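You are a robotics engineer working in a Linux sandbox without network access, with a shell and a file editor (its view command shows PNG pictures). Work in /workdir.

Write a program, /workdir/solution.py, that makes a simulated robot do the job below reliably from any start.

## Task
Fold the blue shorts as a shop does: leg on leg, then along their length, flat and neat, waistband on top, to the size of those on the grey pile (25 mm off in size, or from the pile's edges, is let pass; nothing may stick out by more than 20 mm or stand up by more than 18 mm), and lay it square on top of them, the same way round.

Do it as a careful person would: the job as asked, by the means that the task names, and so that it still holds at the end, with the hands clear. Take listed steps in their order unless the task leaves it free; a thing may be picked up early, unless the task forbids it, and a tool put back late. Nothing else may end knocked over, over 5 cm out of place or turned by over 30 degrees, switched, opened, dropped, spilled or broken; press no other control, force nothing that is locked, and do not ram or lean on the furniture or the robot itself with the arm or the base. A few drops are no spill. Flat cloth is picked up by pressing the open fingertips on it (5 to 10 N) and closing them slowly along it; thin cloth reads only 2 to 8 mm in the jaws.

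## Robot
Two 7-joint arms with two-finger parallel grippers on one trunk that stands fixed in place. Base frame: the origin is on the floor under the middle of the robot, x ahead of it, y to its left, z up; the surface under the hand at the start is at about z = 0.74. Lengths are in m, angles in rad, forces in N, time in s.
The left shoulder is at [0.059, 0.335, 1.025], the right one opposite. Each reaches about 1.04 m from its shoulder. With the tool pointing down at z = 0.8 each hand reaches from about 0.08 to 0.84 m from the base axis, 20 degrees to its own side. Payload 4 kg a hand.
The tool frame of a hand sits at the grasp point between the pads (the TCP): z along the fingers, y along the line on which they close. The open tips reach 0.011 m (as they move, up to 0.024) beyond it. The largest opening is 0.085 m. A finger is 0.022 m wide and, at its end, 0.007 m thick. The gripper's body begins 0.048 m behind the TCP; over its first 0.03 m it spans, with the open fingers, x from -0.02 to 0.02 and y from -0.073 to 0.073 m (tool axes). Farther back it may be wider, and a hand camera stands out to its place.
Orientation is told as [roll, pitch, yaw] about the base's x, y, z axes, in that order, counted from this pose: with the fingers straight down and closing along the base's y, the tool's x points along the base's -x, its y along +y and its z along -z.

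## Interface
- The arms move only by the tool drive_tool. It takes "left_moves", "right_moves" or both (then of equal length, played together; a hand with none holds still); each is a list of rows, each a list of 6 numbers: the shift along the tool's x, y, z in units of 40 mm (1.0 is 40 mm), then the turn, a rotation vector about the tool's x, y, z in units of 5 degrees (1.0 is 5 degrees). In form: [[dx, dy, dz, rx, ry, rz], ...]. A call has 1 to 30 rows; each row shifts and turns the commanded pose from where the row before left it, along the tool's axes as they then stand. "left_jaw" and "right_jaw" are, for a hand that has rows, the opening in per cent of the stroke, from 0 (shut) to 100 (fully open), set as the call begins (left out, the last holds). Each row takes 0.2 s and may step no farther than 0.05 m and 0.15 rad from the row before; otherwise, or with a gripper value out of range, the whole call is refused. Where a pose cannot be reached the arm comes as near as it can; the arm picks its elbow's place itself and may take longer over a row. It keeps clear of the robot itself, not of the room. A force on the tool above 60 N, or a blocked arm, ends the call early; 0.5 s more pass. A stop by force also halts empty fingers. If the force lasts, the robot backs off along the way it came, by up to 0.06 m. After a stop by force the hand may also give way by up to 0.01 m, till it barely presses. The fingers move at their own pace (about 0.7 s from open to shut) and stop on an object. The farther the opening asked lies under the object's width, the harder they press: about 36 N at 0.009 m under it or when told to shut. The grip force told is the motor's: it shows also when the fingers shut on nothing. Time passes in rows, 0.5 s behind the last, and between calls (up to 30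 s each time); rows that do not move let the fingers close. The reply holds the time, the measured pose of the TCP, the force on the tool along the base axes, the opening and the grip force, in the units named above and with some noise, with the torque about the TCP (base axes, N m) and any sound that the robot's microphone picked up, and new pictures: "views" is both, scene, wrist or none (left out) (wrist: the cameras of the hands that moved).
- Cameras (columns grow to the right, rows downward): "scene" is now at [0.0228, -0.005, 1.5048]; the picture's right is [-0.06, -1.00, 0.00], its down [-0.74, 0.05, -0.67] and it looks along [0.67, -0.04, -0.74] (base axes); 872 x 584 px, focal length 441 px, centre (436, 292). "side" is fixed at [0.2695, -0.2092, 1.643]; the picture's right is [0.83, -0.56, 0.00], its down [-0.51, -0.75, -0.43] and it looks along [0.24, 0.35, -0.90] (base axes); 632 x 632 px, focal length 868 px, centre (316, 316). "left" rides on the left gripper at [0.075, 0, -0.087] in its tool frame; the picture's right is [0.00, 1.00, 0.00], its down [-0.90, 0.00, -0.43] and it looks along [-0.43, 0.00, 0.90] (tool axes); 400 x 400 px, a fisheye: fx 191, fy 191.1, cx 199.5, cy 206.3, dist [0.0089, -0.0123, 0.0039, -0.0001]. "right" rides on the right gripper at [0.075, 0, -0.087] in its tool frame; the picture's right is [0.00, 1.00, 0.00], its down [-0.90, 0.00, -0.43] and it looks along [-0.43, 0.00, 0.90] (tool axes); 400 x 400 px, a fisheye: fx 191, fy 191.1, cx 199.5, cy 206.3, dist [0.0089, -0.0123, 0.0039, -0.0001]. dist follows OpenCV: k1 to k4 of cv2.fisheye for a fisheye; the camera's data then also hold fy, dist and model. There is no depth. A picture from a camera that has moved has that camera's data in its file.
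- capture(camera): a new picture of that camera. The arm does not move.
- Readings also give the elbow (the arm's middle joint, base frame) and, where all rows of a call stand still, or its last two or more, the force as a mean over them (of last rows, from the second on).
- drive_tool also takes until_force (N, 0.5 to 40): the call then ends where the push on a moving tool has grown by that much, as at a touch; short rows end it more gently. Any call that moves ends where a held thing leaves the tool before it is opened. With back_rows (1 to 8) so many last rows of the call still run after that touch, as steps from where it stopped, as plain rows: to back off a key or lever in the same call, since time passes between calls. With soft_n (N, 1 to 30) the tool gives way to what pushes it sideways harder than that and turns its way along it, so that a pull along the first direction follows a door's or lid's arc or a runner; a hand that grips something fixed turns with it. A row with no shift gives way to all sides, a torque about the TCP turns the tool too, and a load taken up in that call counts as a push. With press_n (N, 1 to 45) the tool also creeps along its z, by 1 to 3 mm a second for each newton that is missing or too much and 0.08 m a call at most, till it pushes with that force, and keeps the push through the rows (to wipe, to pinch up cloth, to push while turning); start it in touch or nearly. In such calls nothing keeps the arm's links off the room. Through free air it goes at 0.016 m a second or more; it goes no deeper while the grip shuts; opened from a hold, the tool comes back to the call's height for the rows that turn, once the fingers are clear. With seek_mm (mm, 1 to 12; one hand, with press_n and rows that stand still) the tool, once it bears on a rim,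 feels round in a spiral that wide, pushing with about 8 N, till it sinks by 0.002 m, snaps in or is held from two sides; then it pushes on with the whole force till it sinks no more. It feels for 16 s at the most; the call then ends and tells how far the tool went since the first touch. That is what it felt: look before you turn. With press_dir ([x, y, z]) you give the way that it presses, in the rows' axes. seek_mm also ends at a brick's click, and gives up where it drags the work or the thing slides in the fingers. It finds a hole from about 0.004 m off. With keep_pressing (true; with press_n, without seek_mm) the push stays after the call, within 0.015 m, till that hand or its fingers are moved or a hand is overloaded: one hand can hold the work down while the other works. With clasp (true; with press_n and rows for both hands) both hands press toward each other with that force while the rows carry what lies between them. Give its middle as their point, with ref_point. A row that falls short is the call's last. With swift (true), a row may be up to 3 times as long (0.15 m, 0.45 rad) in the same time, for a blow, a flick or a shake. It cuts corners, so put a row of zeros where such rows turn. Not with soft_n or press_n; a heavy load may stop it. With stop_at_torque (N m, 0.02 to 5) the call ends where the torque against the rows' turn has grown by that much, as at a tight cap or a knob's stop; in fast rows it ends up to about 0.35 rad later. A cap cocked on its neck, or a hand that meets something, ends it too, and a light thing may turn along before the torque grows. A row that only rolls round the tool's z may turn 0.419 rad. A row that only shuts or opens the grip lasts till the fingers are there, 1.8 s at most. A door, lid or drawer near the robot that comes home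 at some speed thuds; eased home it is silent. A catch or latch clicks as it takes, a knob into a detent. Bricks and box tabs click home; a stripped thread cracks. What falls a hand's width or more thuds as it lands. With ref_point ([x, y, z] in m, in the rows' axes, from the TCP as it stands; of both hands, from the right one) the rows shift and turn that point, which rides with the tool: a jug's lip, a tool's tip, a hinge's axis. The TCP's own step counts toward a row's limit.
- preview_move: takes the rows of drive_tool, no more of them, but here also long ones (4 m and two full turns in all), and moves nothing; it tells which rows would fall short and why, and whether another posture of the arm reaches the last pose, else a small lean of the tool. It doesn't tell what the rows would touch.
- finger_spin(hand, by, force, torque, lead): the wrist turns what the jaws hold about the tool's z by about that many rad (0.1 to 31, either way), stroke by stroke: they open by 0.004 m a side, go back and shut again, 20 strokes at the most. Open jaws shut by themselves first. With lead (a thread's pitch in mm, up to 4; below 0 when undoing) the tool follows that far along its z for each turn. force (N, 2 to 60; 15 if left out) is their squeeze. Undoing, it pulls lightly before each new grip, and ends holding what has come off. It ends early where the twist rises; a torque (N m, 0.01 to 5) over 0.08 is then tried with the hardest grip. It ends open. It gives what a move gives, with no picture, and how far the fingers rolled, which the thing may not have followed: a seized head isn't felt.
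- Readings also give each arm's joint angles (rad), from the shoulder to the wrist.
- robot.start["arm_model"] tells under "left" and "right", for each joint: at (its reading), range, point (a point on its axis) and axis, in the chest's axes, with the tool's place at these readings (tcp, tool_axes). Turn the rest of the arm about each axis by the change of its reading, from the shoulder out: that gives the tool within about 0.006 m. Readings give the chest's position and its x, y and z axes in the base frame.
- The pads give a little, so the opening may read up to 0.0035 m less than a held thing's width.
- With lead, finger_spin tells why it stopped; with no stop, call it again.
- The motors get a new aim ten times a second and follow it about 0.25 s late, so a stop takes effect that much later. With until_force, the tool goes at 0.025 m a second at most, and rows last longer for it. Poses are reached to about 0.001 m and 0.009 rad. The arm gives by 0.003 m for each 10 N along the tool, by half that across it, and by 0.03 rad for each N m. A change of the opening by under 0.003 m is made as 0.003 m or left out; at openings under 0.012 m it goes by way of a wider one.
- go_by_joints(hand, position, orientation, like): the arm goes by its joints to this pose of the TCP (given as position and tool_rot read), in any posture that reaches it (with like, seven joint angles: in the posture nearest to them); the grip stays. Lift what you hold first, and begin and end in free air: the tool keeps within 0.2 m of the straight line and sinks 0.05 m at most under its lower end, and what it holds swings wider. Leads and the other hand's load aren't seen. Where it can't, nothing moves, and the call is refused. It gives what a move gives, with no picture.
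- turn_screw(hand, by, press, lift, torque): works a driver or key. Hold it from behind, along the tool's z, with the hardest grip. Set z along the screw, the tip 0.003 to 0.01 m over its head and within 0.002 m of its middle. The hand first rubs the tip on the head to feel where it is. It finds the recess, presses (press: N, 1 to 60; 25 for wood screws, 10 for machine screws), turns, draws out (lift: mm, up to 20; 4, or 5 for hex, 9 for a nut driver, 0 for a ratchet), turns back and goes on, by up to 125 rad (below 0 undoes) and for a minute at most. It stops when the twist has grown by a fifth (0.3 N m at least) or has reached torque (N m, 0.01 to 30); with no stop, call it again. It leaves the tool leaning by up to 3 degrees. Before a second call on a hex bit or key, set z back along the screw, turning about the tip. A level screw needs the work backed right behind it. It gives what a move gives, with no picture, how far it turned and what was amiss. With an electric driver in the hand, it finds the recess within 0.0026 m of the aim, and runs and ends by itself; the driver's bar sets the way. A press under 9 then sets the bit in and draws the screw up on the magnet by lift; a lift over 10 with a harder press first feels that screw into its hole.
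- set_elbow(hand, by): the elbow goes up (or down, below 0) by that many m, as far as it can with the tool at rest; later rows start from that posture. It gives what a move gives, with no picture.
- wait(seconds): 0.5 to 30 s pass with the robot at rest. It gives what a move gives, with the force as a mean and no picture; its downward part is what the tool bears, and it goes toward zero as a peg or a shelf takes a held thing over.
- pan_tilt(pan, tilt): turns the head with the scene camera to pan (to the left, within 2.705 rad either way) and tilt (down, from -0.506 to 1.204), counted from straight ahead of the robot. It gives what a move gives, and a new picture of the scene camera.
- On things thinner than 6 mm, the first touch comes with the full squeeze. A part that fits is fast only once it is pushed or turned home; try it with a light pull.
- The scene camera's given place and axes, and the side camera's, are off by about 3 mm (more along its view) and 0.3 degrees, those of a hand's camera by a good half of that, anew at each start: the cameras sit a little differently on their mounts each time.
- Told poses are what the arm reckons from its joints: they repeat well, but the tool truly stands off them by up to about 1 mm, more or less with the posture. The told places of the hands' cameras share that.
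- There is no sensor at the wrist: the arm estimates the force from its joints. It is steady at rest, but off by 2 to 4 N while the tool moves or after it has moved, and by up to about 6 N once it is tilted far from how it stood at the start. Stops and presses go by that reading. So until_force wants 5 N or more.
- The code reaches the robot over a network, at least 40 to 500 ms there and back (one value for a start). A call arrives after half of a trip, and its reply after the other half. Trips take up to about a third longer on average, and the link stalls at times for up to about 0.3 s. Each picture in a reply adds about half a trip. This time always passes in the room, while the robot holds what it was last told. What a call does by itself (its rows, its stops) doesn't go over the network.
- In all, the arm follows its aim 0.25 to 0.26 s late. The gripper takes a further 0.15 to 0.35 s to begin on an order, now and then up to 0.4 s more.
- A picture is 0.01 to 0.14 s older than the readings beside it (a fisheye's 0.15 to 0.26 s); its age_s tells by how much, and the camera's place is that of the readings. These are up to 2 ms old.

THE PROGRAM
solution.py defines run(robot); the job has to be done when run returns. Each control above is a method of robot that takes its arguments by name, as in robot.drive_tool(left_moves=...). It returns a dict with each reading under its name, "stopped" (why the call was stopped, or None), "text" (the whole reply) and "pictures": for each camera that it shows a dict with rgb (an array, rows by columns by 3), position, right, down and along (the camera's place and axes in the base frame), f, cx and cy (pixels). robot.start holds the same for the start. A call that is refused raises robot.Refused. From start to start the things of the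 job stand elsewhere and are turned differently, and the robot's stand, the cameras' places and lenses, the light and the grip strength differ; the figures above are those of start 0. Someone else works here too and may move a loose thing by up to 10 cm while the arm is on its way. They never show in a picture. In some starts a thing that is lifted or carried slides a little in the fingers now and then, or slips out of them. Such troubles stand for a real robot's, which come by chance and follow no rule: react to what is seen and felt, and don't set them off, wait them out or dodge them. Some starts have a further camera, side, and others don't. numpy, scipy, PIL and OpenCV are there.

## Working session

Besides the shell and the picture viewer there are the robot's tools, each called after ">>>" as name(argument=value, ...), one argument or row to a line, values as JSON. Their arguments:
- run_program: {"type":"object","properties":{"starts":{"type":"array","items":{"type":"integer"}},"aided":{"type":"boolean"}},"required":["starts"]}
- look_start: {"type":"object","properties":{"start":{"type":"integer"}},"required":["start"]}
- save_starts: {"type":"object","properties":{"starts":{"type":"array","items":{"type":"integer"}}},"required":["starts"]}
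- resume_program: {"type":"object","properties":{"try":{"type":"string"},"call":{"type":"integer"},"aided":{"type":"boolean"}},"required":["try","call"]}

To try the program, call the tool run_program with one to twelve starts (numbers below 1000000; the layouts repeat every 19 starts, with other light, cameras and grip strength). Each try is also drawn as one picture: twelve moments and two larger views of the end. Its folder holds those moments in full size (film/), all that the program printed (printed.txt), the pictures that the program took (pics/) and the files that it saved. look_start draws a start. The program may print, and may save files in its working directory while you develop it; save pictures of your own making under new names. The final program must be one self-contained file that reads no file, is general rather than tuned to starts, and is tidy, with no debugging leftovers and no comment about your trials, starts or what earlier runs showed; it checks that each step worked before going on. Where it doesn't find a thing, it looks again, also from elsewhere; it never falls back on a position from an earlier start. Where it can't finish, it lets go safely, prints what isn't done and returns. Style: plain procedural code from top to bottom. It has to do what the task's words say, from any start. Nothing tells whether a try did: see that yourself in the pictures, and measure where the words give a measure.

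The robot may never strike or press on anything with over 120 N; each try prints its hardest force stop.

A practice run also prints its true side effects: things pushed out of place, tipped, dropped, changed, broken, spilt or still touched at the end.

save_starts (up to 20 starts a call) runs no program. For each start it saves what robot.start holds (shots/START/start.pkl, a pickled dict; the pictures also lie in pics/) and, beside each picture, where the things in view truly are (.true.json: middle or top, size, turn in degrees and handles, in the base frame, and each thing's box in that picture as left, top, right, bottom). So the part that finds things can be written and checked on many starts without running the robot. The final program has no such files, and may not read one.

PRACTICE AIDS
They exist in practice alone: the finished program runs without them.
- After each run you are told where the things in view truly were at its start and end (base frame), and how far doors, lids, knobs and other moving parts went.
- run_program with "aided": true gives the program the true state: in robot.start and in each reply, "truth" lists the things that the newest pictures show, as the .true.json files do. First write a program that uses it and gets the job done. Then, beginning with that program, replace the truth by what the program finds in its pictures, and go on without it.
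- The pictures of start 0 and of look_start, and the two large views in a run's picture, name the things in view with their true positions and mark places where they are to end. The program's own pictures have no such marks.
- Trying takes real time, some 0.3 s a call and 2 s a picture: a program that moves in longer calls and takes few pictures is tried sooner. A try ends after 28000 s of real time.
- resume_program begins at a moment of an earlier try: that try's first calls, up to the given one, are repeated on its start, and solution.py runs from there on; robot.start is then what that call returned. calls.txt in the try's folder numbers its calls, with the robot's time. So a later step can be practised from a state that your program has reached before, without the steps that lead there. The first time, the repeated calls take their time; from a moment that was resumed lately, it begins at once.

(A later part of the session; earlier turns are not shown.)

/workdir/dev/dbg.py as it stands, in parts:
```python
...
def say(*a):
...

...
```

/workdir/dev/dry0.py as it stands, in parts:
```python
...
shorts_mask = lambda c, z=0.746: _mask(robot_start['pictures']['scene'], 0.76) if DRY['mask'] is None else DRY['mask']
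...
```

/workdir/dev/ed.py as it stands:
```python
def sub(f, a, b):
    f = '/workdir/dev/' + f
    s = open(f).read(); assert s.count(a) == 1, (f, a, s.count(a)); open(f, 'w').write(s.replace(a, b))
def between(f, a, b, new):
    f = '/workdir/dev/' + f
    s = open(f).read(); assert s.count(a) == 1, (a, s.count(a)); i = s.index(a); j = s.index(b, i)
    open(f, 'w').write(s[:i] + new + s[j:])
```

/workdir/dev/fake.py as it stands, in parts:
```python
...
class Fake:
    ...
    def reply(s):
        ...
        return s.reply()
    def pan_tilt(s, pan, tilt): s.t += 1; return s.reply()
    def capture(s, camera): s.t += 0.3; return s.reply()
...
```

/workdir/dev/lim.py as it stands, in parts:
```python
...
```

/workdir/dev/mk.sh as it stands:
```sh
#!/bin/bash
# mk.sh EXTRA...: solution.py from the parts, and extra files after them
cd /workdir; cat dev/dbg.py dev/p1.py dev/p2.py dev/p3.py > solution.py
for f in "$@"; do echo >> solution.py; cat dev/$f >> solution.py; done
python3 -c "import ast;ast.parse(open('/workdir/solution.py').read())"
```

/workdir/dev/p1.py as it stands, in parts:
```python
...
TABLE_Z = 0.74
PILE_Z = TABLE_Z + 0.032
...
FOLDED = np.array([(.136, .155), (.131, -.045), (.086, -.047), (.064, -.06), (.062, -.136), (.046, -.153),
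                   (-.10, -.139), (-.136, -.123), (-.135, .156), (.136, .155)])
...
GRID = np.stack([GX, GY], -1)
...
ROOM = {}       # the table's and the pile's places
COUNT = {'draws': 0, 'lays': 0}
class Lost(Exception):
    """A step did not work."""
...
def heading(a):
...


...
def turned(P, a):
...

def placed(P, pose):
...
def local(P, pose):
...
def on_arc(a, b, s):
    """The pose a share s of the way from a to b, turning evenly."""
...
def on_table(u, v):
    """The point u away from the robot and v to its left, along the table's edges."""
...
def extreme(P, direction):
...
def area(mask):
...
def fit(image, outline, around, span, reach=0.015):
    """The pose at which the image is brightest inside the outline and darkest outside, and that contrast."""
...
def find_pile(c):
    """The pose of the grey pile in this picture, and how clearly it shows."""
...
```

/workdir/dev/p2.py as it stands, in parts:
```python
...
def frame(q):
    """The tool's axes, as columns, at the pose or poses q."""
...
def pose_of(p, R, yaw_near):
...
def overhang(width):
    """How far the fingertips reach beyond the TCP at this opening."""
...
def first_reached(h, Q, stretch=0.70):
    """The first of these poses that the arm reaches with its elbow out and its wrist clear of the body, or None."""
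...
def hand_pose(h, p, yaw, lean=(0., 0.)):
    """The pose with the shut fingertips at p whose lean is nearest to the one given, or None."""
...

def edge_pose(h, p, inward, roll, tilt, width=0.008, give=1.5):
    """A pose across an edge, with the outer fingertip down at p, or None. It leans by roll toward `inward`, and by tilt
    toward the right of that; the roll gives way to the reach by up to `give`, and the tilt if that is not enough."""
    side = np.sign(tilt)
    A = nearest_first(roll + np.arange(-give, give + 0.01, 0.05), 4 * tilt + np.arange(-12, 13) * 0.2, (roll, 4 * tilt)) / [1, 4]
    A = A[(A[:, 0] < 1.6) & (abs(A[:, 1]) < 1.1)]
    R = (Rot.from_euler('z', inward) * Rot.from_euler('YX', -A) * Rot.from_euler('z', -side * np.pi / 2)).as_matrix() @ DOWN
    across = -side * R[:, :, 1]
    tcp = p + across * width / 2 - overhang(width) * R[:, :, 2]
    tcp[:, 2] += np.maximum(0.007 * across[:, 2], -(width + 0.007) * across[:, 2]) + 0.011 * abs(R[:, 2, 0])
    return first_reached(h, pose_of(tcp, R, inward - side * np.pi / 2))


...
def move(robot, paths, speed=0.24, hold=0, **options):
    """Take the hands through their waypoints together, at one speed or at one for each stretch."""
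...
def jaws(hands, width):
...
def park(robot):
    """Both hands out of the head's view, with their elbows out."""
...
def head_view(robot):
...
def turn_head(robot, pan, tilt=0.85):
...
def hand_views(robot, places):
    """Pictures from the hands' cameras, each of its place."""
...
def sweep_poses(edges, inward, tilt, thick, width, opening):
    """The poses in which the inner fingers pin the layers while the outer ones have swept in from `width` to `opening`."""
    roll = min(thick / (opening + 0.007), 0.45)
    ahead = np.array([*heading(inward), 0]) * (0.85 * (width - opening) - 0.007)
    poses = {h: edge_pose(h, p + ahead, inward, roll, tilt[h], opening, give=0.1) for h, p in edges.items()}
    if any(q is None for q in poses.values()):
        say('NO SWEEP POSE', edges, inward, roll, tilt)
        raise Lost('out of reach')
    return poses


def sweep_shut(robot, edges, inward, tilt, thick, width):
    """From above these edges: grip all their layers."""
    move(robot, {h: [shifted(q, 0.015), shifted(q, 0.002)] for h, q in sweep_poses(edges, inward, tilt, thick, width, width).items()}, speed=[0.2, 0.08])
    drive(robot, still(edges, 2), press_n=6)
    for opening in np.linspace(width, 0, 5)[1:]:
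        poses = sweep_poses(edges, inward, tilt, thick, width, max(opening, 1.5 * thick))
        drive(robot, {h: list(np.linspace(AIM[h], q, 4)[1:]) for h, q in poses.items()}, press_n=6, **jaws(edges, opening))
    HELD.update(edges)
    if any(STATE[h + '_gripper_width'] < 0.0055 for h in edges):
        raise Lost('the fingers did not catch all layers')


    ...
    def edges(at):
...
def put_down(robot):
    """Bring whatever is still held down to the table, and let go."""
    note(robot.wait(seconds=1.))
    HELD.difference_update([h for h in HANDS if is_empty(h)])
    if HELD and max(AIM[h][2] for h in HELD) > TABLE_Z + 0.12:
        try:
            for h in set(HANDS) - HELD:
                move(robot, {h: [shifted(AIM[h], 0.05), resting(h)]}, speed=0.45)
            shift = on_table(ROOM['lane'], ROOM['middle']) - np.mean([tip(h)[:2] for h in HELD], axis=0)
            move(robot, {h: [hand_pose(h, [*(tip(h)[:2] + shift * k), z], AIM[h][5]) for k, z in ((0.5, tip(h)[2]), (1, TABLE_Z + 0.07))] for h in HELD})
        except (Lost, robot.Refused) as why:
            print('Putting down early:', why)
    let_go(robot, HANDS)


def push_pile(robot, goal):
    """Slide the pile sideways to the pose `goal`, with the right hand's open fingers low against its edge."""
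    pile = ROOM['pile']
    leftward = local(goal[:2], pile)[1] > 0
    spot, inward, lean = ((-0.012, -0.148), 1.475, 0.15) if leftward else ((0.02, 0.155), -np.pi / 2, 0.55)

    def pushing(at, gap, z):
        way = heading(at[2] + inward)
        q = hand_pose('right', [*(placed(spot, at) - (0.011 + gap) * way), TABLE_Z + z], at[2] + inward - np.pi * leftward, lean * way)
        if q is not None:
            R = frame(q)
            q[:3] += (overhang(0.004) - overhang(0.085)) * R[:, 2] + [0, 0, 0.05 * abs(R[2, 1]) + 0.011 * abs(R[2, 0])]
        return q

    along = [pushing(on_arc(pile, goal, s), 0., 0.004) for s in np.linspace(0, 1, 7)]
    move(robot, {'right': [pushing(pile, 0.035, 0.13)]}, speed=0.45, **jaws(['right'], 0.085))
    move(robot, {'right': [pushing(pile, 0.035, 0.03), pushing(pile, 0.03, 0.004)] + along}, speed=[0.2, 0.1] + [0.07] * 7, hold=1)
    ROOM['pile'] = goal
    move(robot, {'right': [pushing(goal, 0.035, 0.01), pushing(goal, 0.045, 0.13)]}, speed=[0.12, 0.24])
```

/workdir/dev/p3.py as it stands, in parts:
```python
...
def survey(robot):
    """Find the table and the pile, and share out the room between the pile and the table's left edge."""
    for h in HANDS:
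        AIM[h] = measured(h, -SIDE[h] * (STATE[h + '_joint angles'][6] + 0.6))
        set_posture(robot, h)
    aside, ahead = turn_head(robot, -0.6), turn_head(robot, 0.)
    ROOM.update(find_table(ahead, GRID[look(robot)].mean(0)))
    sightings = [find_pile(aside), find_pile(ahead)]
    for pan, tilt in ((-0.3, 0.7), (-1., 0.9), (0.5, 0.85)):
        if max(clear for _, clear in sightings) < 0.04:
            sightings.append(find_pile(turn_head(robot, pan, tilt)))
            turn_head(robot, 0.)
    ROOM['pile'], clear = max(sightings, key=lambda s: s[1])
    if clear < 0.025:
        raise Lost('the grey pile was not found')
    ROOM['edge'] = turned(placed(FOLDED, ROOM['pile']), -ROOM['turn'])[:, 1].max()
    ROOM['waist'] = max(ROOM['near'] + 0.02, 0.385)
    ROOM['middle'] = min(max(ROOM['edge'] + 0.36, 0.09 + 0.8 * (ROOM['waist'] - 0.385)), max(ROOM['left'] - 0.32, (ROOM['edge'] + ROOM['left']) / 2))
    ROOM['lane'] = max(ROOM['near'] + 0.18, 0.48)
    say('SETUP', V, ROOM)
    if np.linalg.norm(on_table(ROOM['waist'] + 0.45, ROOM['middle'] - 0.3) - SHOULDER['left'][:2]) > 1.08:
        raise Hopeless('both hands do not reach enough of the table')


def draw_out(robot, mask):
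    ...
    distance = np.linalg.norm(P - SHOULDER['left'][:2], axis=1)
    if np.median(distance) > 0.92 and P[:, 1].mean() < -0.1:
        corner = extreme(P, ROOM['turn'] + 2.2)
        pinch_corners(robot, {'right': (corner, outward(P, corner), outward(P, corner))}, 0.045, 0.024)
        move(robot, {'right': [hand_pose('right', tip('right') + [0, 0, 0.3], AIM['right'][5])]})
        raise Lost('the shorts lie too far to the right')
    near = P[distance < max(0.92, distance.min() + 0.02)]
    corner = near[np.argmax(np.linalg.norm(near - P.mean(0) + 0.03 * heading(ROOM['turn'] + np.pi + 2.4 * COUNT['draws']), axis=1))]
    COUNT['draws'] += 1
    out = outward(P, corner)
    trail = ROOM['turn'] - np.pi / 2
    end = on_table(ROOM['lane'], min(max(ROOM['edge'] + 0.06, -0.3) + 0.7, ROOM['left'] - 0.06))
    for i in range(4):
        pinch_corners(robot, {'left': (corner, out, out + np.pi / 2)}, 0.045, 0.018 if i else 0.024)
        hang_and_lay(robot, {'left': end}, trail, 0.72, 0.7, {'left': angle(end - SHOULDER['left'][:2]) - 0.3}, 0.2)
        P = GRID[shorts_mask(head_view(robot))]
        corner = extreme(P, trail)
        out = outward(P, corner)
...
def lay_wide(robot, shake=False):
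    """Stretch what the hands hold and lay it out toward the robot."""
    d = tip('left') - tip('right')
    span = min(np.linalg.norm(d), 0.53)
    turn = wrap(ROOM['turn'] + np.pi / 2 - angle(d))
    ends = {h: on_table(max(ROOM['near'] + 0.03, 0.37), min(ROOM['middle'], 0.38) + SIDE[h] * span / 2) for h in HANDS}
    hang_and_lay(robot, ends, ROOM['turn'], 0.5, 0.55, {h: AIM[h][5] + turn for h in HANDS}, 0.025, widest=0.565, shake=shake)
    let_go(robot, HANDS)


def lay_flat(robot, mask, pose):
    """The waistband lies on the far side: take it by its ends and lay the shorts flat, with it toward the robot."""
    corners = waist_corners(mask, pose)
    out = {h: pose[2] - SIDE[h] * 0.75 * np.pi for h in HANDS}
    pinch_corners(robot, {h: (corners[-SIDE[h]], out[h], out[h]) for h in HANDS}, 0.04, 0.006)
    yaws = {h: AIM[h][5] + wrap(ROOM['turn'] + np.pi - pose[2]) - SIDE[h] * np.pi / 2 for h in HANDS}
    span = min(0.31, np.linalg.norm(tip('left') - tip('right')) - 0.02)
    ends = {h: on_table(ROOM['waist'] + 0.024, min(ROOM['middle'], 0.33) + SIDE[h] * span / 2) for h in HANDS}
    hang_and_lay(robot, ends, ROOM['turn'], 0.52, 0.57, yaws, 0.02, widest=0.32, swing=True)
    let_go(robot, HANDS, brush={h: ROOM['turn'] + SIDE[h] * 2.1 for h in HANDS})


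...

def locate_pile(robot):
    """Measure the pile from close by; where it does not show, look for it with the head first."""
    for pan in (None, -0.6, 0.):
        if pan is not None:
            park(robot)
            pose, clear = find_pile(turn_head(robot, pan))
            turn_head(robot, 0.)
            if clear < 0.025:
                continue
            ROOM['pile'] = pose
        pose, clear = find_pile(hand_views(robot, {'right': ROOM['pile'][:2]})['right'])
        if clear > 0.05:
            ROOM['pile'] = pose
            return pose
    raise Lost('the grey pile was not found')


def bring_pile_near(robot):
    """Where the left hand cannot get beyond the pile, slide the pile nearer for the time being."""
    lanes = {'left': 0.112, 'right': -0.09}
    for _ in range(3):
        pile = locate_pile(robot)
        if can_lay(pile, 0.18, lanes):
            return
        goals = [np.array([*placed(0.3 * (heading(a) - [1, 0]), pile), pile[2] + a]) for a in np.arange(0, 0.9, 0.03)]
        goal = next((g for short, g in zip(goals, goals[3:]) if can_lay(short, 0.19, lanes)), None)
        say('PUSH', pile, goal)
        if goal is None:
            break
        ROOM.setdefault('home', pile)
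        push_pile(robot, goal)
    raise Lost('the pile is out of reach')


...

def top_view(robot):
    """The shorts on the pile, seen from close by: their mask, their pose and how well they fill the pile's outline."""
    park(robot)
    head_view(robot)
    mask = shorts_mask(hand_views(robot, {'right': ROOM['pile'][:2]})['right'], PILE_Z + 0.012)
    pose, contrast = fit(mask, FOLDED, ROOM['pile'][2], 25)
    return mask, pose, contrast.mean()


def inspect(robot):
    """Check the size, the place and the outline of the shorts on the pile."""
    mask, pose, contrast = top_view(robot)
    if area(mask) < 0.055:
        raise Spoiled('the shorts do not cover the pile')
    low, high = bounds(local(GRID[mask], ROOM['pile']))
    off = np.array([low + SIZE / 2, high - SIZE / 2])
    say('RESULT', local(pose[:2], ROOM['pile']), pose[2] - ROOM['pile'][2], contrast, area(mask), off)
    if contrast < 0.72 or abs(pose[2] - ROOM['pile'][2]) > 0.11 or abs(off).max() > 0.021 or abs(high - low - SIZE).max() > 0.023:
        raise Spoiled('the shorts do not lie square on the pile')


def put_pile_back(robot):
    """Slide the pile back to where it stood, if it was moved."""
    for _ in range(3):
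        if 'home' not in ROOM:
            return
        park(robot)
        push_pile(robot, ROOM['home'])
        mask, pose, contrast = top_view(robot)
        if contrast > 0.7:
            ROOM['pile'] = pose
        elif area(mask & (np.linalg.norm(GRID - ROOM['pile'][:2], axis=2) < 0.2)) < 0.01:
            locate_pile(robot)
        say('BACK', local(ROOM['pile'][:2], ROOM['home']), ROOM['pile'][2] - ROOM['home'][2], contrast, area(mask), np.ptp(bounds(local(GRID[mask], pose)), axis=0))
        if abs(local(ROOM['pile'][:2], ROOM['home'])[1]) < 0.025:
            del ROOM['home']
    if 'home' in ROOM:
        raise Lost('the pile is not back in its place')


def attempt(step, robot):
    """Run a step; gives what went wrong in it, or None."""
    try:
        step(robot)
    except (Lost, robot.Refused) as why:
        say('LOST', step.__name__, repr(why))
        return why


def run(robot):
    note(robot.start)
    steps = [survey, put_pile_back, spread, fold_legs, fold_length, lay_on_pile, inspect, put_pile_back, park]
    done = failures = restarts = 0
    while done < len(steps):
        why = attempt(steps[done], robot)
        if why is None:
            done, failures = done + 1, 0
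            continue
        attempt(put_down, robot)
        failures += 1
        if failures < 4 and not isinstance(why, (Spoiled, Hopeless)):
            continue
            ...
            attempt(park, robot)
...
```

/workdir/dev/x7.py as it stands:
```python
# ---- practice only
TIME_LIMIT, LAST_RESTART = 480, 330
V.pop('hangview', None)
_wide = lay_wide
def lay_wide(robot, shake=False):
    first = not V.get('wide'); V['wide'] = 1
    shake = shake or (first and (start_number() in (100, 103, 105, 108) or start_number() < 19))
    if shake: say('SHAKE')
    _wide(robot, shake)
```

View /workdir/dev/v.png

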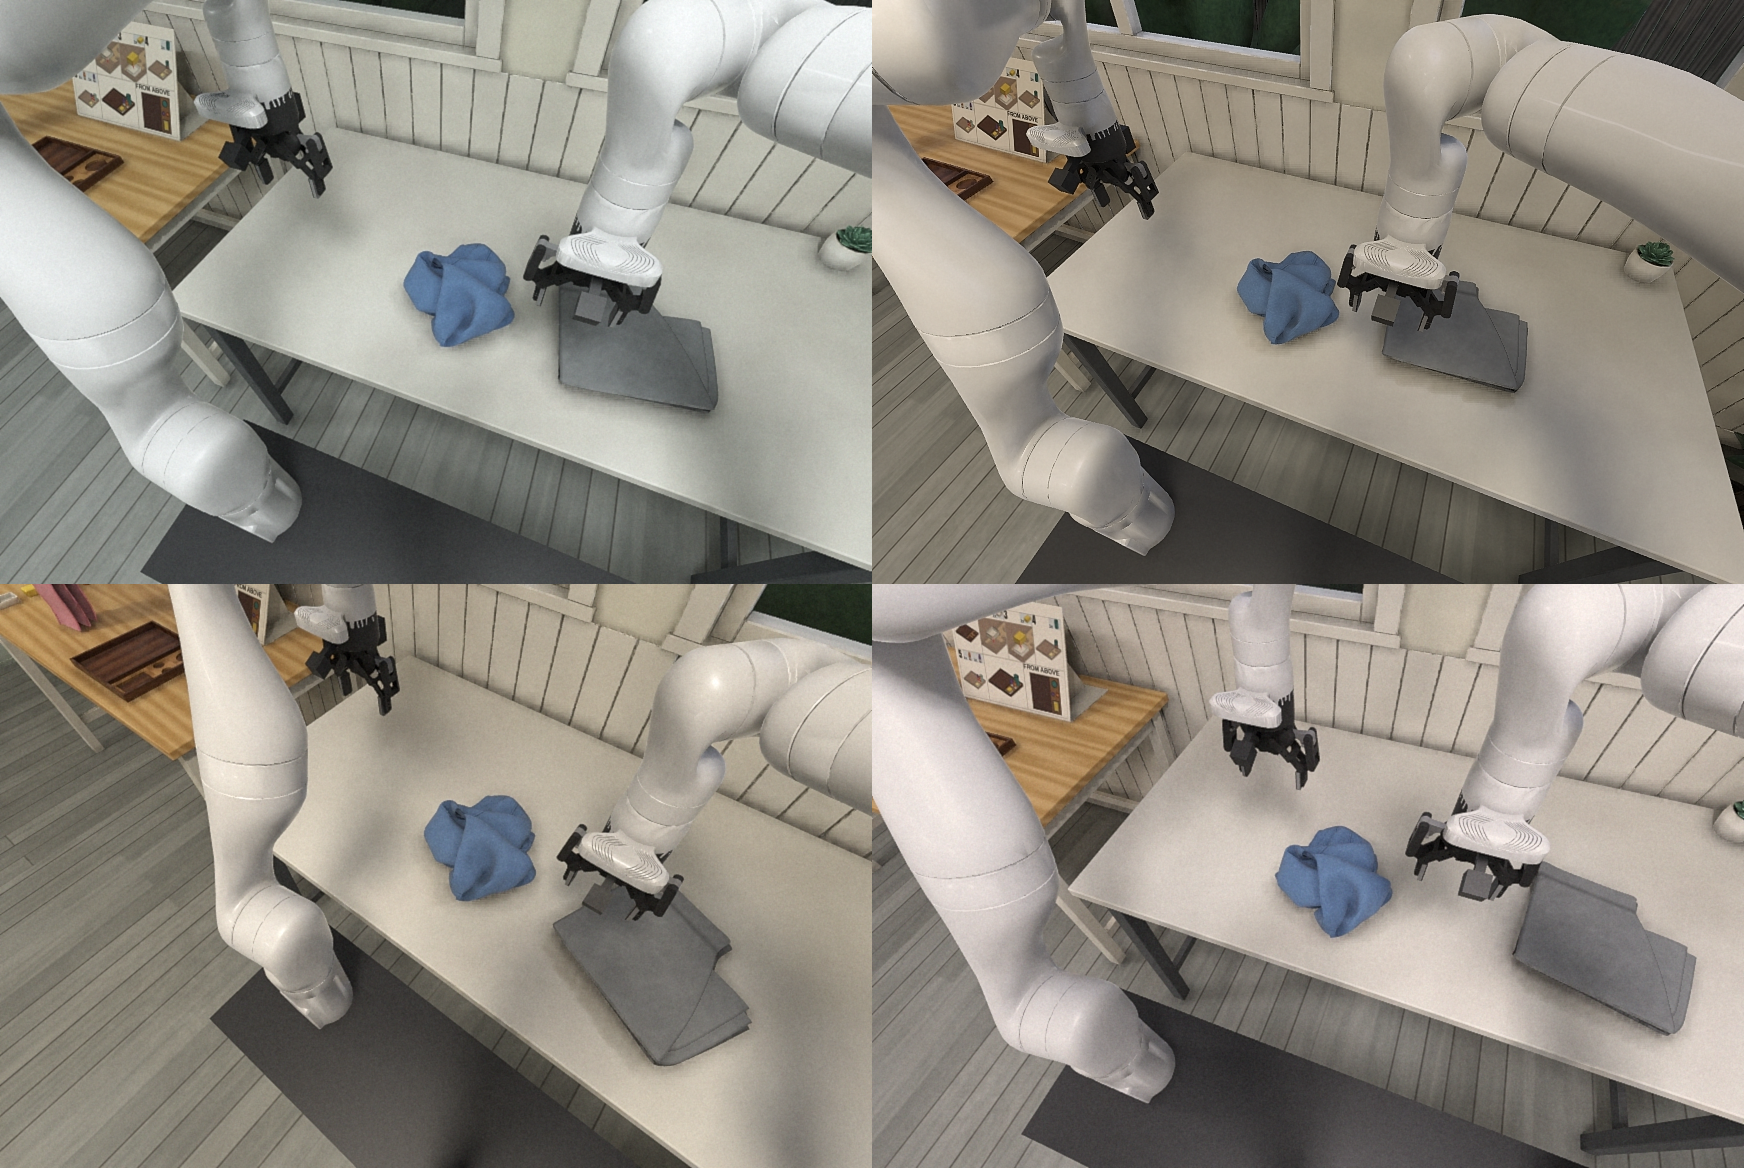

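```bash
cd /workdir/dev; for i in 1 2 3; do cp p$i.py old8_p$i.py; done
cat > e8.py <<'E'
from ed import *
sub('p2.py', "def edge_pose(h, p, inward, roll, tilt, width=0.008, give=1.5):", "def edge_pose(h, p, inward, roll, tilt, width=0.008, give=1.5, stretch=0.70):")
sub('p2.py', "    return first_reached(h, pose_of(tcp, R, inward - side * np.pi / 2))", "    return first_reached(h, pose_of(tcp, R, inward - side * np.pi / 2), stretch)")
between('p2.py', "    poses = {h: edge_pose(h, p + ahead, inward, roll, tilt[h], opening, give=0.1) for h, p in edges.items()}", "def sweep_shut", '''    for stretch in (0.70, 0.718):
        poses = {h: edge_pose(h, p + ahead, inward, roll, tilt[h], opening, 0.1, stretch) for h, p in edges.items()}
        if all(q is not None for q in poses.values()):
            return poses
        say('NO SWEEP POSE', stretch, edges, inward, roll, tilt)
    raise Lost('out of reach')


''')
s = open('p2.py').read(); s = s[:s.index('def push_pile')]
s += '''# ---------------------------------------------------------------- the pile

def locate_pile(robot):
    """Measure the pile from close by; where it does not show, look for it with the head first."""
    for pan in (None, -0.6, 0.):
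        if pan is not None:
            park(robot)
            pose, clear = find_pile(turn_head(robot, pan))
            turn_head(robot, 0.)
            if clear < 0.025:
                continue
            ROOM['pile'] = pose
        pose, clear = find_pile(hand_views(robot, {'right': ROOM['pile'][:2]})['right'])
        if clear > 0.05:
            ROOM['pile'] = pose
            return pose
    raise Lost('the grey pile was not found')


def top_view(robot):
    """The shorts on the pile, seen from close by: their mask, their pose and how well they fill the pile's outline."""
    park(robot)
    head_view(robot)
    mask = shorts_mask(hand_views(robot, {'right': ROOM['pile'][:2]})['right'], PILE_Z + 0.012)
    pose, contrast = fit(mask, FOLDED, ROOM['pile'][2], 25)
    return mask, pose, contrast.mean()


def push_pile(robot, goal):
    """Push the pile sideways to the pose `goal`, with a hand's open fingers low against its edge."""
    pile = ROOM['pile']
    ROOM.setdefault('home', pile)
    leftward = local(goal[:2], pile)[1] > 0
    spot, inward = ((-0.012, -0.148), 1.475) if leftward else ((0.02, 0.155), -np.pi / 2)
    h = 'right' if leftward or goal[1] < -0.4 else 'left'
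    # Far out to the right the arm cannot lean the hand from beyond the pile, and turns it the other way round.
    lean, yaw = (0.15, inward - np.pi) if leftward and pile[1] < -0.45 else (0.55, inward)

    def pushing(at, gap, z):
        way = heading(at[2] + inward)
        q = hand_pose(h, [*(placed(spot, at) - (0.011 + gap) * way), TABLE_Z + z], at[2] + yaw, lean * way)
        if q is not None:
            R = frame(q)
            q[:3] += (overhang(0.004) - overhang(0.085)) * R[:, 2] + [0, 0, 0.05 * abs(R[2, 1]) + 0.011 * abs(R[2, 0])]
        return q

    along = [pushing(on_arc(pile, goal, s), 0., 0.004) for s in np.linspace(0, 1, 7)]
    say('PUSH', h, pile, goal, along[0], along[-1])
    move(robot, {h: [pushing(pile, 0.035, 0.13)]}, speed=0.45, **jaws([h], 0.085))
    move(robot, {h: [pushing(pile, 0.035, 0.03), pushing(pile, 0.03, 0.004)] + along}, speed=[0.2, 0.1] + [0.07] * 7, hold=1)
    ROOM['pile'] = goal
    move(robot, {h: [pushing(goal, 0.035, 0.01), pushing(goal, 0.045, 0.13)]}, speed=[0.12, 0.24])


def slide_pile(robot, goal):
    """Push the pile, bare or with the shorts on it, till it is seen to stand at the pose `goal`."""
    for _ in range(3):
        park(robot)
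        push_pile(robot, goal)
        mask, pose, contrast = top_view(robot)
        if area(mask & (np.linalg.norm(GRID - goal[:2], axis=2) < 0.2)) < 0.01:
            locate_pile(robot)
        elif contrast > 0.7:
            ROOM['pile'] = pose
        say('BACK', local(ROOM['pile'][:2], goal), ROOM['pile'][2] - goal[2], contrast, area(mask))
        if abs(local(ROOM['pile'][:2], goal)[1]) < 0.025:
            return
    raise Lost('the pile would not slide to its place')


def put_pile_back(robot):
    """Slide the pile back to where it stood, if it was moved."""
    if 'home' in ROOM:
        slide_pile(robot, ROOM['home'])
        del ROOM['home']
'''
open('p2.py', 'w').write(s)
between('p3.py', 'def locate_pile', 'def bring_pile_near', '')
between('p3.py', 'def top_view', 'def inspect', '')
between('p3.py', 'def put_pile_back', 'def attempt', '')
sub('p3.py', """        say('PUSH', pile, goal)
        if goal is None:
            break
        ROOM.setdefault('home', pile)
""", """        if goal is None:
            break
""")
sub('p3.py', '''    """Find the table and the pile, and share out the room between the pile and the table's left edge."""''', '''    """Find the table and the pile."""''')
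between('p3.py', "    ROOM['edge'] = turned(placed(FOLDED, ROOM['pile'])", "    ROOM['waist'] = ", '''

def make_room(robot):
    """Share out the room between the pile and the table's left edge. A pile that is in the way is slid aside for the time being."""
    def left_edge(pile):
        return turned(placed(FOLDED, pile), -ROOM['turn'])[:, 1].max()

    if left_edge(ROOM.get('home', ROOM['pile'])) < -0.12:
        put_pile_back(robot)
    elif left_edge(ROOM['pile']) > -0.12:
        pile = locate_pile(robot)
        u, v = turned(pile[:2], -ROOM['turn'])
        slide_pile(robot, np.array([*on_table(u + (v + 0.33) * np.tan((pile[2] - ROOM['turn']) / 2), -0.33), ROOM['turn']]))
    ROOM['edge'] = left_edge(ROOM['pile'])
''')
sub('p3.py', "steps = [survey, put_pile_back, spread,", "steps = [survey, make_room, spread,")
sub('p3.py', "min(ROOM['middle'], 0.38)", "ROOM['middle']")
sub('p3.py', "min(ROOM['middle'], 0.33)", "ROOM['middle']")
sub('p3.py', """    COUNT['draws'] += 1
""", """    if COUNT['draws'] % 3 == 2:
        corner = extreme(near, ROOM['turn'])
    COUNT['draws'] += 1
""")
sub('p3.py', "contrast < 0.72 or abs(pose[2]", "contrast < 0.8 or abs(pose[2]")
sub('fake.py', "    def pan_tilt(", "    def wait(s, seconds): s.t += seconds; return s.reply()\n    def pan_tilt(")
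E
python3 e8.py && ./mk.sh dry0.py && time python3 t_dry.py 9 13 17 10 3 8; grep -h SETUP /tmp/fake/x_start{9,13,17}/log.txt; grep -h "RESULT" ../runs/03[0-3]*/log.txt | awk '{print}' | cut -c1-150
```

```text
The shorts lie folded on the pile.
The shorts lie folded on the pile.
The shorts lie folded on the pile.
The shorts lie folded on the pile.
The shorts lie folded on the pile.
The shorts lie folded on the pile.
9 t=174 calls 93
    [7| 10.1|   0] PUSH left [0.598, -0.185, 0.192] [0.612, -0.325, 0.009] [0.585, -0.013, 0.759, 0.105, -0.54, -1.379] [0.631, -0.153, 0.759, 0.005, -0.55, -1.562]
    [14| 24.4|   1] BACK [0.0, 0.0] 0.0 0.32 0.045
    [51| 91.9|   2] hem -0.304 0.018 [0.819, -0.104, 0.778, 0.546, -0.315, 0.679]
       CLOSE 0.131 {'l': [0.82, -0.1, 0.78], 'r': [0.39, 0.01, 0.78]} ('Lupper7', 'Rfore11', [0.32, 0.04, -0.95], [0.18, 0.22, -0.96])
    [63|113.8|   2] drawn 0.0 0.028
    [70|129.7|   2] GOAL [0.612, -0.325, 0.009] 0.19
    [86|159.2|   3] PUSH right [0.612, -0.325, 0.009] [0.598, -0.185, 0.192] [0.6, -0.489, 0.759, 0.048, 0.548, 1.484] [0.616, -0.349, 0.759, -0.053, 0.547, 1.667]
    [92|172.5|   3] BACK [0.0, 0.0] -0.0 0.996 0.075
13 t=178 calls 93
    [7| 10.5|   0] PUSH left [0.653, -0.095, 0.105] [0.665, -0.33, 0.0] [0.655, 0.078, 0.759, 0.057, -0.547, -1.466] [0.685, -0.158, 0.76, 0.023, -0.569, -1.571]
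    [14| 26.2|   1] BACK [0.0, 0.0] 0.0 0.349 0.047
    [51| 93.3|   2] hem -0.305 0.018 [0.819, -0.111, 0.778, 0.543, -0.319, 0.671]
       CLOSE 0.131 {'l': [0.82, -0.11, 0.78], 'r': [0.39, 0.0, 0.78]} ('Lupper7', 'Rfore11', [0.32, 0.06, -0.94], [0.18, 0.22, -0.96])
    [63|115.4|   2] drawn 0.0 0.018
    [70|131.5|   2] GOAL [0.665, -0.33, 0.0] 0.19
    [86|161.4|   3] PUSH right [0.665, -0.33, 0.0] [0.653, -0.095, 0.105] [0.652, -0.494, 0.759, 0.053, 0.547, 1.475] [0.657, -0.26, 0.759, -0.005, 0.55, 1.58]
    [92|176.1|   3] BACK [-0.0, 0.0] 0.0 0.996 0.075
17 t=176 calls 93
    [7| 10.1|   0] PUSH left [0.485, -0.107, -0.384] [0.442, -0.33, 0.0] [0.568, 0.045, 0.759, -0.206, -0.51, -1.955] [0.462, -0.158, 0.759, 0.0, -0.55, -1.571]
    [14| 25.8|   0] BACK [0.0, 0.0] 0.0 0.35 0.047
    [51| 92.7|   2] hem -0.305 0.018 [0.819, -0.111, 0.778, 0.543, -0.319, 0.671]
       CLOSE 0.131 {'l': [0.82, -0.11, 0.78], 'r': [0.39, 0.0, 0.78]} ('Lupper7', 'Rfore11', [0.32, 0.06, -0.94], [0.18, 0.22, -0.96])
    [63|114.8|   2] drawn 0.0 0.018
    [70|130.7|   2] GOAL [0.442, -0.33, 0.0] 0.19
    [86|160.0|   3] PUSH right [0.442, -0.33, 0.0] [0.485, -0.107, -0.384] [0.428, -0.494, 0.759, 0.053, 0.547, 1.475] [0.411, -0.254, 0.76, 0.225, 0.481, 1.091]
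    [92|174.3|   3] BACK [0.0, 0.0] -0.0 0.996 0.075
10 t=171 calls 87
    [41| 74.0|   1] hem -0.303 0.048 [0.922, -0.169, 0.797, 1.01, -0.59, 0.44]
    [53| 96.1|   2] drawn 0.0 0.023
       CLOSE 0.096 {'l': [0.98, 0.15, 0.86], 'r': [0.98, -0.04, 0.85]} ('Lcam0', 'Rcam0', [0.86, -0.32, -0.4], [0.9, 0.33, -0.29])
    [60|113.8|   2] PUSH right [0.721, -0.601, -0.105] [0.698, -0.451, 0.405] [0.689, -0.758, 0.767, 0.254, -0.003, -1.771] [0.747, -0.603, 0.764, 0.178, 0.056, -1.261]
    [64|125.0|   2] GOAL [0.698, -0.451, 0.405] 0.19
    [80|155.3|   3] PUSH right [0.698, -0.451, 0.405] [0.721, -0.601, -0.105] [0.649, -0.286, 0.759, 0.217, -0.505, -1.166] [0.758, -0.432, 0.763, 0.032, -0.56, -1.676]
    [86|169.8|   3] BACK [-0.0, -0.0] -0.003 0.995 0.074
3 t=170 calls 88
    [41| 71.8|   1] hem -0.304 0.032 [0.824, -0.261, 0.783, 0.875, -0.682, 0.671]
    [53| 93.5|   2] drawn 0.0 0.018
    [60|109.2|   2] PUSH right [0.596, -0.747, -0.262] [0.586, -0.561, 0.368] [0.54, -0.897, 0.764, 0.189, -0.019, -1.928] [0.631, -0.715, 0.758, 0.035, 0.095, -1.298]
    [64|121.0|   2] GOAL [0.586, -0.561, 0.368] 0.19
    [80|152.5|   3] PUSH right [0.586, -0.561, 0.368] [0.596, -0.747, -0.262] [0.543, -0.394, 0.759, 0.198, -0.513, -1.203] [0.66, -0.586, 0.759, -0.142, -0.531, -1.833]
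    [87|168.8|   3] BACK [-0.0, 0.0] -0.001 0.996 0.075
8 t=139 calls 76
    [41| 71.4|   1] hem -0.303 0.018 [0.82, -0.166, 0.776, 0.627, -0.412, 0.66]
    [53| 93.3|   2] drawn 0.0 0.013
    [60|109.2|   2] GOAL [0.574, -0.405, -0.175] 0.19
[14| 24.4|   1] SETUP {} {'turn': np.float64(0.008726646259971648), 'near': np.float64(0.31625764565621195), 'left': np.float64(0.7807550333772313), 'pile': array([ 0.61206415, -0.32467116,  0.00872665]), 'home': array([ 0.598     , -0.185     ,  0.19198622]), 'edge': np.float64(-0.17400000000000004), 'waist': 0.385, 'middle': np.float64(0.18599999999999994), 'lane': np.float64(0.49625764565621194)}
[14| 26.2|   1] SETUP {} {'turn': np.float64(0.0), 'near': np.float64(0.3163194479938679), 'left': np.float64(0.897208109719736), 'pile': array([ 0.66531583, -0.33      ,  0.        ]), 'home': array([ 0.653     , -0.095     ,  0.10471976]), 'edge': np.float64(-0.17400000000000002), 'waist': 0.385, 'middle': np.float64(0.18599999999999997), 'lane': np.float64(0.4963194479938679)}
[14| 25.8|   0] SETUP {} {'turn': np.float64(0.0), 'near': np.float64(0.22077423239013444), 'left': np.float64(0.8885210286402326), 'pile': array([ 0.44165319, -0.33      ,  0.        ]), 'home': array([ 0.485     , -0.107     , -0.38397244]), 'edge': np.float64(-0.17400000000000002), 'waist': 0.385, 'middle': np.float64(0.18599999999999997), 'lane': 0.48}
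[86|201.5|2128] RESULT [-0.001, -0.006] 0.016 0.947 0.072 [[-0.001, -0.009], [-0.002, -0.007]]
[106|240.4|2314] RESULT [0.005, -0.002] 0.023 0.917 0.072 [[0.007, -0.006], [-0.002, -0.002]]
[140|309.2|3094] RESULT [-0.007, 0.005] 0.126 0.834 0.071 [[-0.011, 0.001], [-0.015, 0.01]]
[104|239.8|2833] RESULT [0.001, -0.004] 0.026 0.912 0.07 [[0.0, 0.0], [-0.005, -0.007]]
[88|239.1|2335] RESULT [0.005, 0.004] 0.045 0.918 0.071 [[0.004, 0.007], [0.009, 0.008]]
[171|450.3|3845] RESULT [0.008, 0.001] -0.017 0.908 0.074 [[0.009, 0.0], [0.008, 0.011]]
[142|330.0|3392] RESULT [-0.006, -0.009] -0.013 0.802 0.068 [[-0.006, 0.006], [-0.007, -0.012]]
[124|309.0|3087] RESULT [-0.003, -0.007] -0.032 0.876 0.071 [[-0.001, -0.011], [-0.001, -0.005]]
[143|346.0|3406] RESULT [0.002, -0.006] -0.02 0.856 0.069 [[-0.001, -0.001], [0.004, -0.009]]
[189|435.3|3500] RESULT [0.015, 0.004] 0.024 0.909 0.07 [[0.018, 0.005], [0.009, 0.004]]
[111|252.7|2661] RESULT [-0.006, -0.003] 0.012 0.91 0.071 [[-0.006, 0.002], [-0.009, -0.007]]
[99|279.1|2579] RESULT [0.004, 0.004] 0.025 0.89 0.07 [[0.006, 0.003], [0.001, 0.005]]
[236|542.0|4049] RESULT [0.007, -0.006] -0.01 0.877 0.069 [[0.008, 0.008], [0.001, -0.012]]
[100|229.0|1860] RESULT [0.007, 0.002] 0.036 0.918 0.073 [[0.01, 0.002], [-0.005, 0.003]]
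[216|480.6|3532] RESULT [-0.002, -0.003] -0.035 0.913 0.074 [[0.004, -0.006], [-0.006, 0.003]]
[282|620.4|4765] RESULT [0.004, 0.008] 0.03 0.887 0.068 [[0.01, 0.013], [-0.006, 0.007]]
[110|257.6|2335] RESULT [0.009, 0.002] 0.016 0.914 0.07 [[0.012, 0.014], [0.001, -0.004]]
[97|239.7|2120] RESULT [-0.004, -0.005] 0.014 0.891 0.069 [[0.001, 0.005], [-0.012, -0.008]]
[176|394.2|2804] RESULT [0.005, -0.004] -0.001 0.91 0.071 [[0.009, 0.001], [0.001, -0.005]]
[216|490.6|3367] RESULT [0.003, 0.002] 0.037 0.964 0.073 [[0.003, 0.013], [-0.002, -0.002]]
[103|295.4|2314] RESULT [0.002, -0.002] 0.007 0.869 0.068 [[0.005, 0.01], [-0.008, -0.009]]
[116|271.1|2304] RESULT [0.019, 0.011] 0.081 0.753 0.068 [[0.015, 0.012], [0.008, 0.01]]
[143|332.1|2630] RESULT [0.003, -0.005] 0.032 0.933 0.07 [[0.005, 0.007], [-0.005, -0.013]]
[88|231.4|1927] RESULT [-0.002, 0.005] 0.06 0.755 0.073 [[0.0, -0.003], [-0.012, 0.007]]
[141|331.3|2545] RESULT [0.007, -0.01] -0.017 0.903 0.069 [[0.01, 0.001], [0.004, -0.016]]
[161|351.8|2900] RESULT [0.0, 0.007] 0.074 0.898 0.07 [[-0.001, 0.018], [-0.011, 0.007]]
real	0m8.923s
user	0m16.025s
sys	0m1.015s
```

```bash
cd /workdir; dev/mk.sh lim.py x7.py
```

```text
(no output)
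```

>>> run_program(
  starts=[123,142,127,146,131,150,124,143,117,125,128,133],
  aided=true,
)

```text
start 123: the program ran to its end; ended at 448 s after 199 calls; force stops 0; side effects: none; picture: runs/034_start123/film.png
truly, at the start (base frame, m): blue shorts middle [0.575, 0.184, 0.769], its own corners (two of the hem, then the upper outer ends) [[0.542, 0.274, 0.748], [0.476, 0.177, 0.741], [0.629, 0.13, 0.742], [0.597, 0.281, 0.745]], the middle of its top edge [0.684, 0.22, 0.742], 20% lying open; folded grey shorts middle [0.588, -0.185, 0.764], turned -79.0 degrees; folded grey shorts middle [0.585, -0.191, 0.748], turned -82.0 degrees
truly, at the end (base frame, m): blue shorts middle [0.569, -0.169, 0.783], its own corners (two of the hem, then the upper outer ends) [[0.636, -0.294, 0.8], [0.674, -0.282, 0.778], [0.701, -0.194, 0.79], [0.714, -0.159, 0.791]], the middle of its top edge [0.666, -0.021, 0.788], 29% lying open
Not done, from the step 'inspect' on: the shorts do not lie square on the pile.

start 142: the program ran to its end; ended at 373 s after 160 calls; force stops 0; side effects: none; picture: runs/034_start142/film.png
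truly, at the start (base frame, m): blue shorts middle [0.575, 0.184, 0.769], its own corners (two of the hem, then the upper outer ends) [[0.542, 0.274, 0.748], [0.476, 0.177, 0.741], [0.629, 0.13, 0.742], [0.597, 0.281, 0.745]], the middle of its top edge [0.684, 0.22, 0.742], 20% lying open; folded grey shorts middle [0.588, -0.185, 0.764], turned -79.0 degrees; folded grey shorts middle [0.585, -0.191, 0.748], turned -82.0 degrees
truly, at the end (base frame, m): blue shorts middle [0.635, 0.06, 0.752], its own corners (two of the hem, then the upper outer ends) [[0.8, -0.12, 0.745], [0.817, -0.09, 0.753], [0.417, 0.025, 0.781], [0.408, 0.014, 0.756]], the middle of its top edge [0.404, 0.193, 0.743], 40% lying open
Not done, from the step 'fold_legs' on: the shorts do not lie flat.

start 127: the program ran to its end; ended at 296 s after 115 calls; force stops 0; side effects: none; picture: runs/034_start127/film.png
truly, at the start (base frame, m): blue shorts middle [0.589, 0.291, 0.769], its own corners (two of the hem, then the upper outer ends) [[0.551, 0.378, 0.748], [0.491, 0.278, 0.741], [0.646, 0.24, 0.742], [0.605, 0.389, 0.745]], the middle of its top edge [0.696, 0.334, 0.742], 20% lying open; folded grey shorts middle [0.643, -0.095, 0.764], turned -84.0 degrees; folded grey shorts middle [0.638, -0.106, 0.748], turned -87.0 degrees
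truly, at the end (base frame, m): blue shorts middle [0.641, -0.068, 0.782], its own corners (two of the hem, then the upper outer ends) [[0.739, -0.228, 0.782], [0.744, -0.221, 0.751], [0.764, -0.103, 0.8], [0.79, -0.089, 0.786]], the middle of its top edge [0.742, 0.077, 0.798], 29% lying open
The shorts lie folded on the pile.

start 146: the program ran to its end; ended at 527 s after 236 calls; force stops 0; side effects: none; picture: runs/034_start146/film.png
truly, at the start (base frame, m): blue shorts middle [0.589, 0.291, 0.769], its own corners (two of the hem, then the upper outer ends) [[0.551, 0.378, 0.748], [0.491, 0.278, 0.741], [0.646, 0.24, 0.742], [0.605, 0.389, 0.745]], the middle of its top edge [0.696, 0.334, 0.742], 20% lying open; folded grey shorts middle [0.643, -0.095, 0.764], turned -84.0 degrees
truly, at the end (base frame, m): blue shorts middle [0.622, 0.234, 0.749], its own corners (two of the hem, then the upper outer ends) [[0.795, 0.45, 0.741], [0.796, 0.083, 0.741], [0.419, 0.027, 0.751], [0.399, 0.36, 0.752]], the middle of its top edge [0.416, 0.2, 0.75], 72% lying open
Not done, from the step 'spread' on: the shorts would not lie flat.

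start 131: the program ran to its end; ended at 420 s after 151 calls; force stops 0; side effects: none; picture: runs/034_start131/film.png
truly, at the start (base frame, m): blue shorts middle [0.494, 0.295, 0.769], its own corners (two of the hem, then the upper outer ends) [[0.444, 0.376, 0.748], [0.398, 0.268, 0.741], [0.558, 0.252, 0.742], [0.497, 0.394, 0.745]], the middle of its top edge [0.594, 0.351, 0.742], 20% lying open; folded grey shorts middle [0.475, -0.107, 0.764], turned -112.0 degrees; folded grey shorts middle [0.477, -0.103, 0.748], turned -115.0 degrees
truly, at the end (base frame, m): blue shorts middle [0.481, -0.065, 0.782], its own corners (two of the hem, then the upper outer ends) [[0.47, -0.255, 0.789], [0.489, -0.233, 0.774], [0.592, -0.143, 0.803], [0.616, -0.161, 0.785]], the middle of its top edge [0.643, 0.012, 0.796], 31% lying open
The shorts lie folded on the pile.

start 150: the program ran to its end; ended at 267 s after 108 calls; force stops 0; side effects: none; picture: runs/034_start150/film.png
truly, at the start (base frame, m): blue shorts middle [0.494, 0.295, 0.769], its own corners (two of the hem, then the upper outer ends) [[0.444, 0.376, 0.748], [0.398, 0.268, 0.741], [0.558, 0.252, 0.742], [0.497, 0.394, 0.745]], the middle of its top edge [0.594, 0.351, 0.742], 20% lying open; folded grey shorts middle [0.475, -0.107, 0.764], turned -112.0 degrees; folded grey shorts middle [0.477, -0.103, 0.748], turned -115.0 degrees
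truly, at the end (base frame, m): blue shorts middle [0.478, -0.057, 0.782], its own corners (two of the hem, then the upper outer ends) [[0.46, -0.234, 0.807], [0.497, -0.234, 0.78], [0.59, -0.131, 0.797], [0.621, -0.125, 0.786]], the middle of its top edge [0.639, 0.022, 0.792], 30% lying open
The shorts lie folded on the pile.

start 124: the program ran to its end; ended at 556 s after 237 calls; force stops 0; side effects: none; picture: runs/034_start124/film.png
truly, at the start (base frame, m): blue shorts middle [0.677, -0.214, 0.769], its own corners (two of the hem, then the upper outer ends) [[0.609, -0.148, 0.748], [0.591, -0.264, 0.741], [0.75, -0.239, 0.742], [0.655, -0.118, 0.745]], the middle of its top edge [0.76, -0.134, 0.742], 20% lying open
truly, at the end (base frame, m): blue shorts middle [0.931, -0.046, 0.751], its own corners (two of the hem, then the upper outer ends) [[0.934, -0.159, 0.741], [0.887, -0.232, 0.753], [1.066, -0.13, 0.777], [1.046, -0.119, 0.756]], the middle of its top edge [1.101, 0.031, 0.762], 31% lying open
Not done, from the step 'lay_on_pile' on: out of reach.

start 143: the program ran to its end; ended at 183 s after 73 calls; force stops 0; side effects: sleep shorts on the floor; picture: runs/034_start143/film.png
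truly, at the start (base frame, m): blue shorts middle [0.677, -0.214, 0.769], its own corners (two of the hem, then the upper outer ends) [[0.609, -0.148, 0.748], [0.591, -0.264, 0.741], [0.75, -0.239, 0.742], [0.655, -0.118, 0.745]], the middle of its top edge [0.76, -0.134, 0.742], 20% lying open
truly, at the end (base frame, m): blue shorts middle [0.367, 0.223, 0.016], its own corners (two of the hem, then the upper outer ends) [[0.393, -0.043, 0.014], [0.315, 0.155, 0.002], [0.444, 0.474, 0.003], [0.459, 0.371, 0.007]], the middle of its top edge [0.3, 0.421, 0.023], 38% lying open
Not done, from the step 'spread' on: stopped in row 3 (left hand): the arm was blocked; the commanded pose is now the measured one.

start 117: the program ran to its end; ended at 292 s after 124 calls; force stops 0; side effects: none; picture: runs/034_start117/film.png
truly, at the start (base frame, m): blue shorts middle [0.528, -0.225, 0.769], its own corners (two of the hem, then the upper outer ends) [[0.457, -0.162, 0.748], [0.444, -0.278, 0.741], [0.602, -0.248, 0.742], [0.502, -0.13, 0.745]], the middle of its top edge [0.608, -0.142, 0.742], 20% lying open; folded grey shorts middle [0.586, -0.747, 0.764], turned -105.0 degrees
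truly, at the end (base frame, m): blue shorts middle [0.583, -0.726, 0.782], its own corners (two of the hem, then the upper outer ends) [[0.607, -0.913, 0.778], [0.624, -0.894, 0.766], [0.69, -0.8, 0.804], [0.716, -0.797, 0.783]], the middle of its top edge [0.734, -0.633, 0.796], 30% lying open; folded grey shorts middle [0.584, -0.744, 0.764], turned -105.0 degrees; folded grey shorts middle [0.583, -0.739, 0.748], turned -106.0 degrees
The shorts lie folded on the pile.

start 125: the program ran to its end; ended at 276 s after 112 calls; force stops 0; side effects: none; picture: runs/034_start125/film.png
truly, at the start (base frame, m): blue shorts middle [0.554, -0.176, 0.769], its own corners (two of the hem, then the upper outer ends) [[0.484, -0.112, 0.748], [0.47, -0.229, 0.741], [0.628, -0.199, 0.742], [0.529, -0.081, 0.745]], the middle of its top edge [0.634, -0.093, 0.742], 20% lying open
truly, at the end (base frame, m): blue shorts middle [0.646, -0.59, 0.782], its own corners (two of the hem, then the upper outer ends) [[0.69, -0.779, 0.781], [0.698, -0.762, 0.772], [0.76, -0.658, 0.807], [0.78, -0.661, 0.786]], the middle of its top edge [0.79, -0.487, 0.8], 30% lying open; folded grey shorts middle [0.648, -0.608, 0.764], turned -98.0 degrees; folded grey shorts middle [0.643, -0.609, 0.748], turned -100.0 degrees
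The shorts lie folded on the pile.

start 128: the program ran to its end; ended at 556 s after 240 calls; force stops 0; side effects: none; picture: runs/034_start128/film.png
truly, at the start (base frame, m): blue shorts middle [0.608, -0.139, 0.769], its own corners (two of the hem, then the upper outer ends) [[0.55, -0.063, 0.748], [0.516, -0.176, 0.741], [0.676, -0.174, 0.742], [0.6, -0.04, 0.745]], the middle of its top edge [0.702, -0.071, 0.742], 20% lying open; folded grey shorts middle [0.689, -0.47, 0.764], turned -66.0 degrees; folded grey shorts middle [0.677, -0.468, 0.748], turned -68.0 degrees
truly, at the end (base frame, m): blue shorts middle [0.667, -0.453, 0.783], its own corners (two of the hem, then the upper outer ends) [[0.814, -0.509, 0.785], [0.755, -0.557, 0.787], [0.82, -0.434, 0.79], [0.794, -0.442, 0.791]], the middle of its top edge [0.73, -0.285, 0.801], 31% lying open; folded grey shorts middle [0.689, -0.47, 0.764], turned -66.0 degrees
The shorts lie folded on the pile.

start 133: the program ran to its end; ended at 524 s after 216 calls; force stops 0; side effects: none; picture: runs/034_start133/film.png
truly, at the start (base frame, m): blue shorts middle [0.492, -0.053, 0.769], its own corners (two of the hem, then the upper outer ends) [[0.429, 0.019, 0.748], [0.402, -0.095, 0.741], [0.562, -0.084, 0.742], [0.478, 0.045, 0.745]], the middle of its top edge [0.581, 0.02, 0.742], 20% lying open; folded grey shorts middle [0.49, -0.463, 0.764], turned -97.0 degrees; folded grey shorts middle [0.483, -0.467, 0.748], turned -100.0 degrees
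truly, at the end (base frame, m): blue shorts middle [0.488, -0.447, 0.783], its own corners (two of the hem, then the upper outer ends) [[0.553, -0.613, 0.789], [0.521, -0.579, 0.776], [0.602, -0.498, 0.804], [0.621, -0.51, 0.791]], the middle of its top edge [0.631, -0.349, 0.786], 29% lying open; folded grey shorts middle [0.49, -0.463, 0.764], turned -97.0 degrees; folded grey shorts middle [0.483, -0.467, 0.748], turned -100.0 degrees
Not done, from the step 'inspect' on: the shorts do not lie square on the pile.
```

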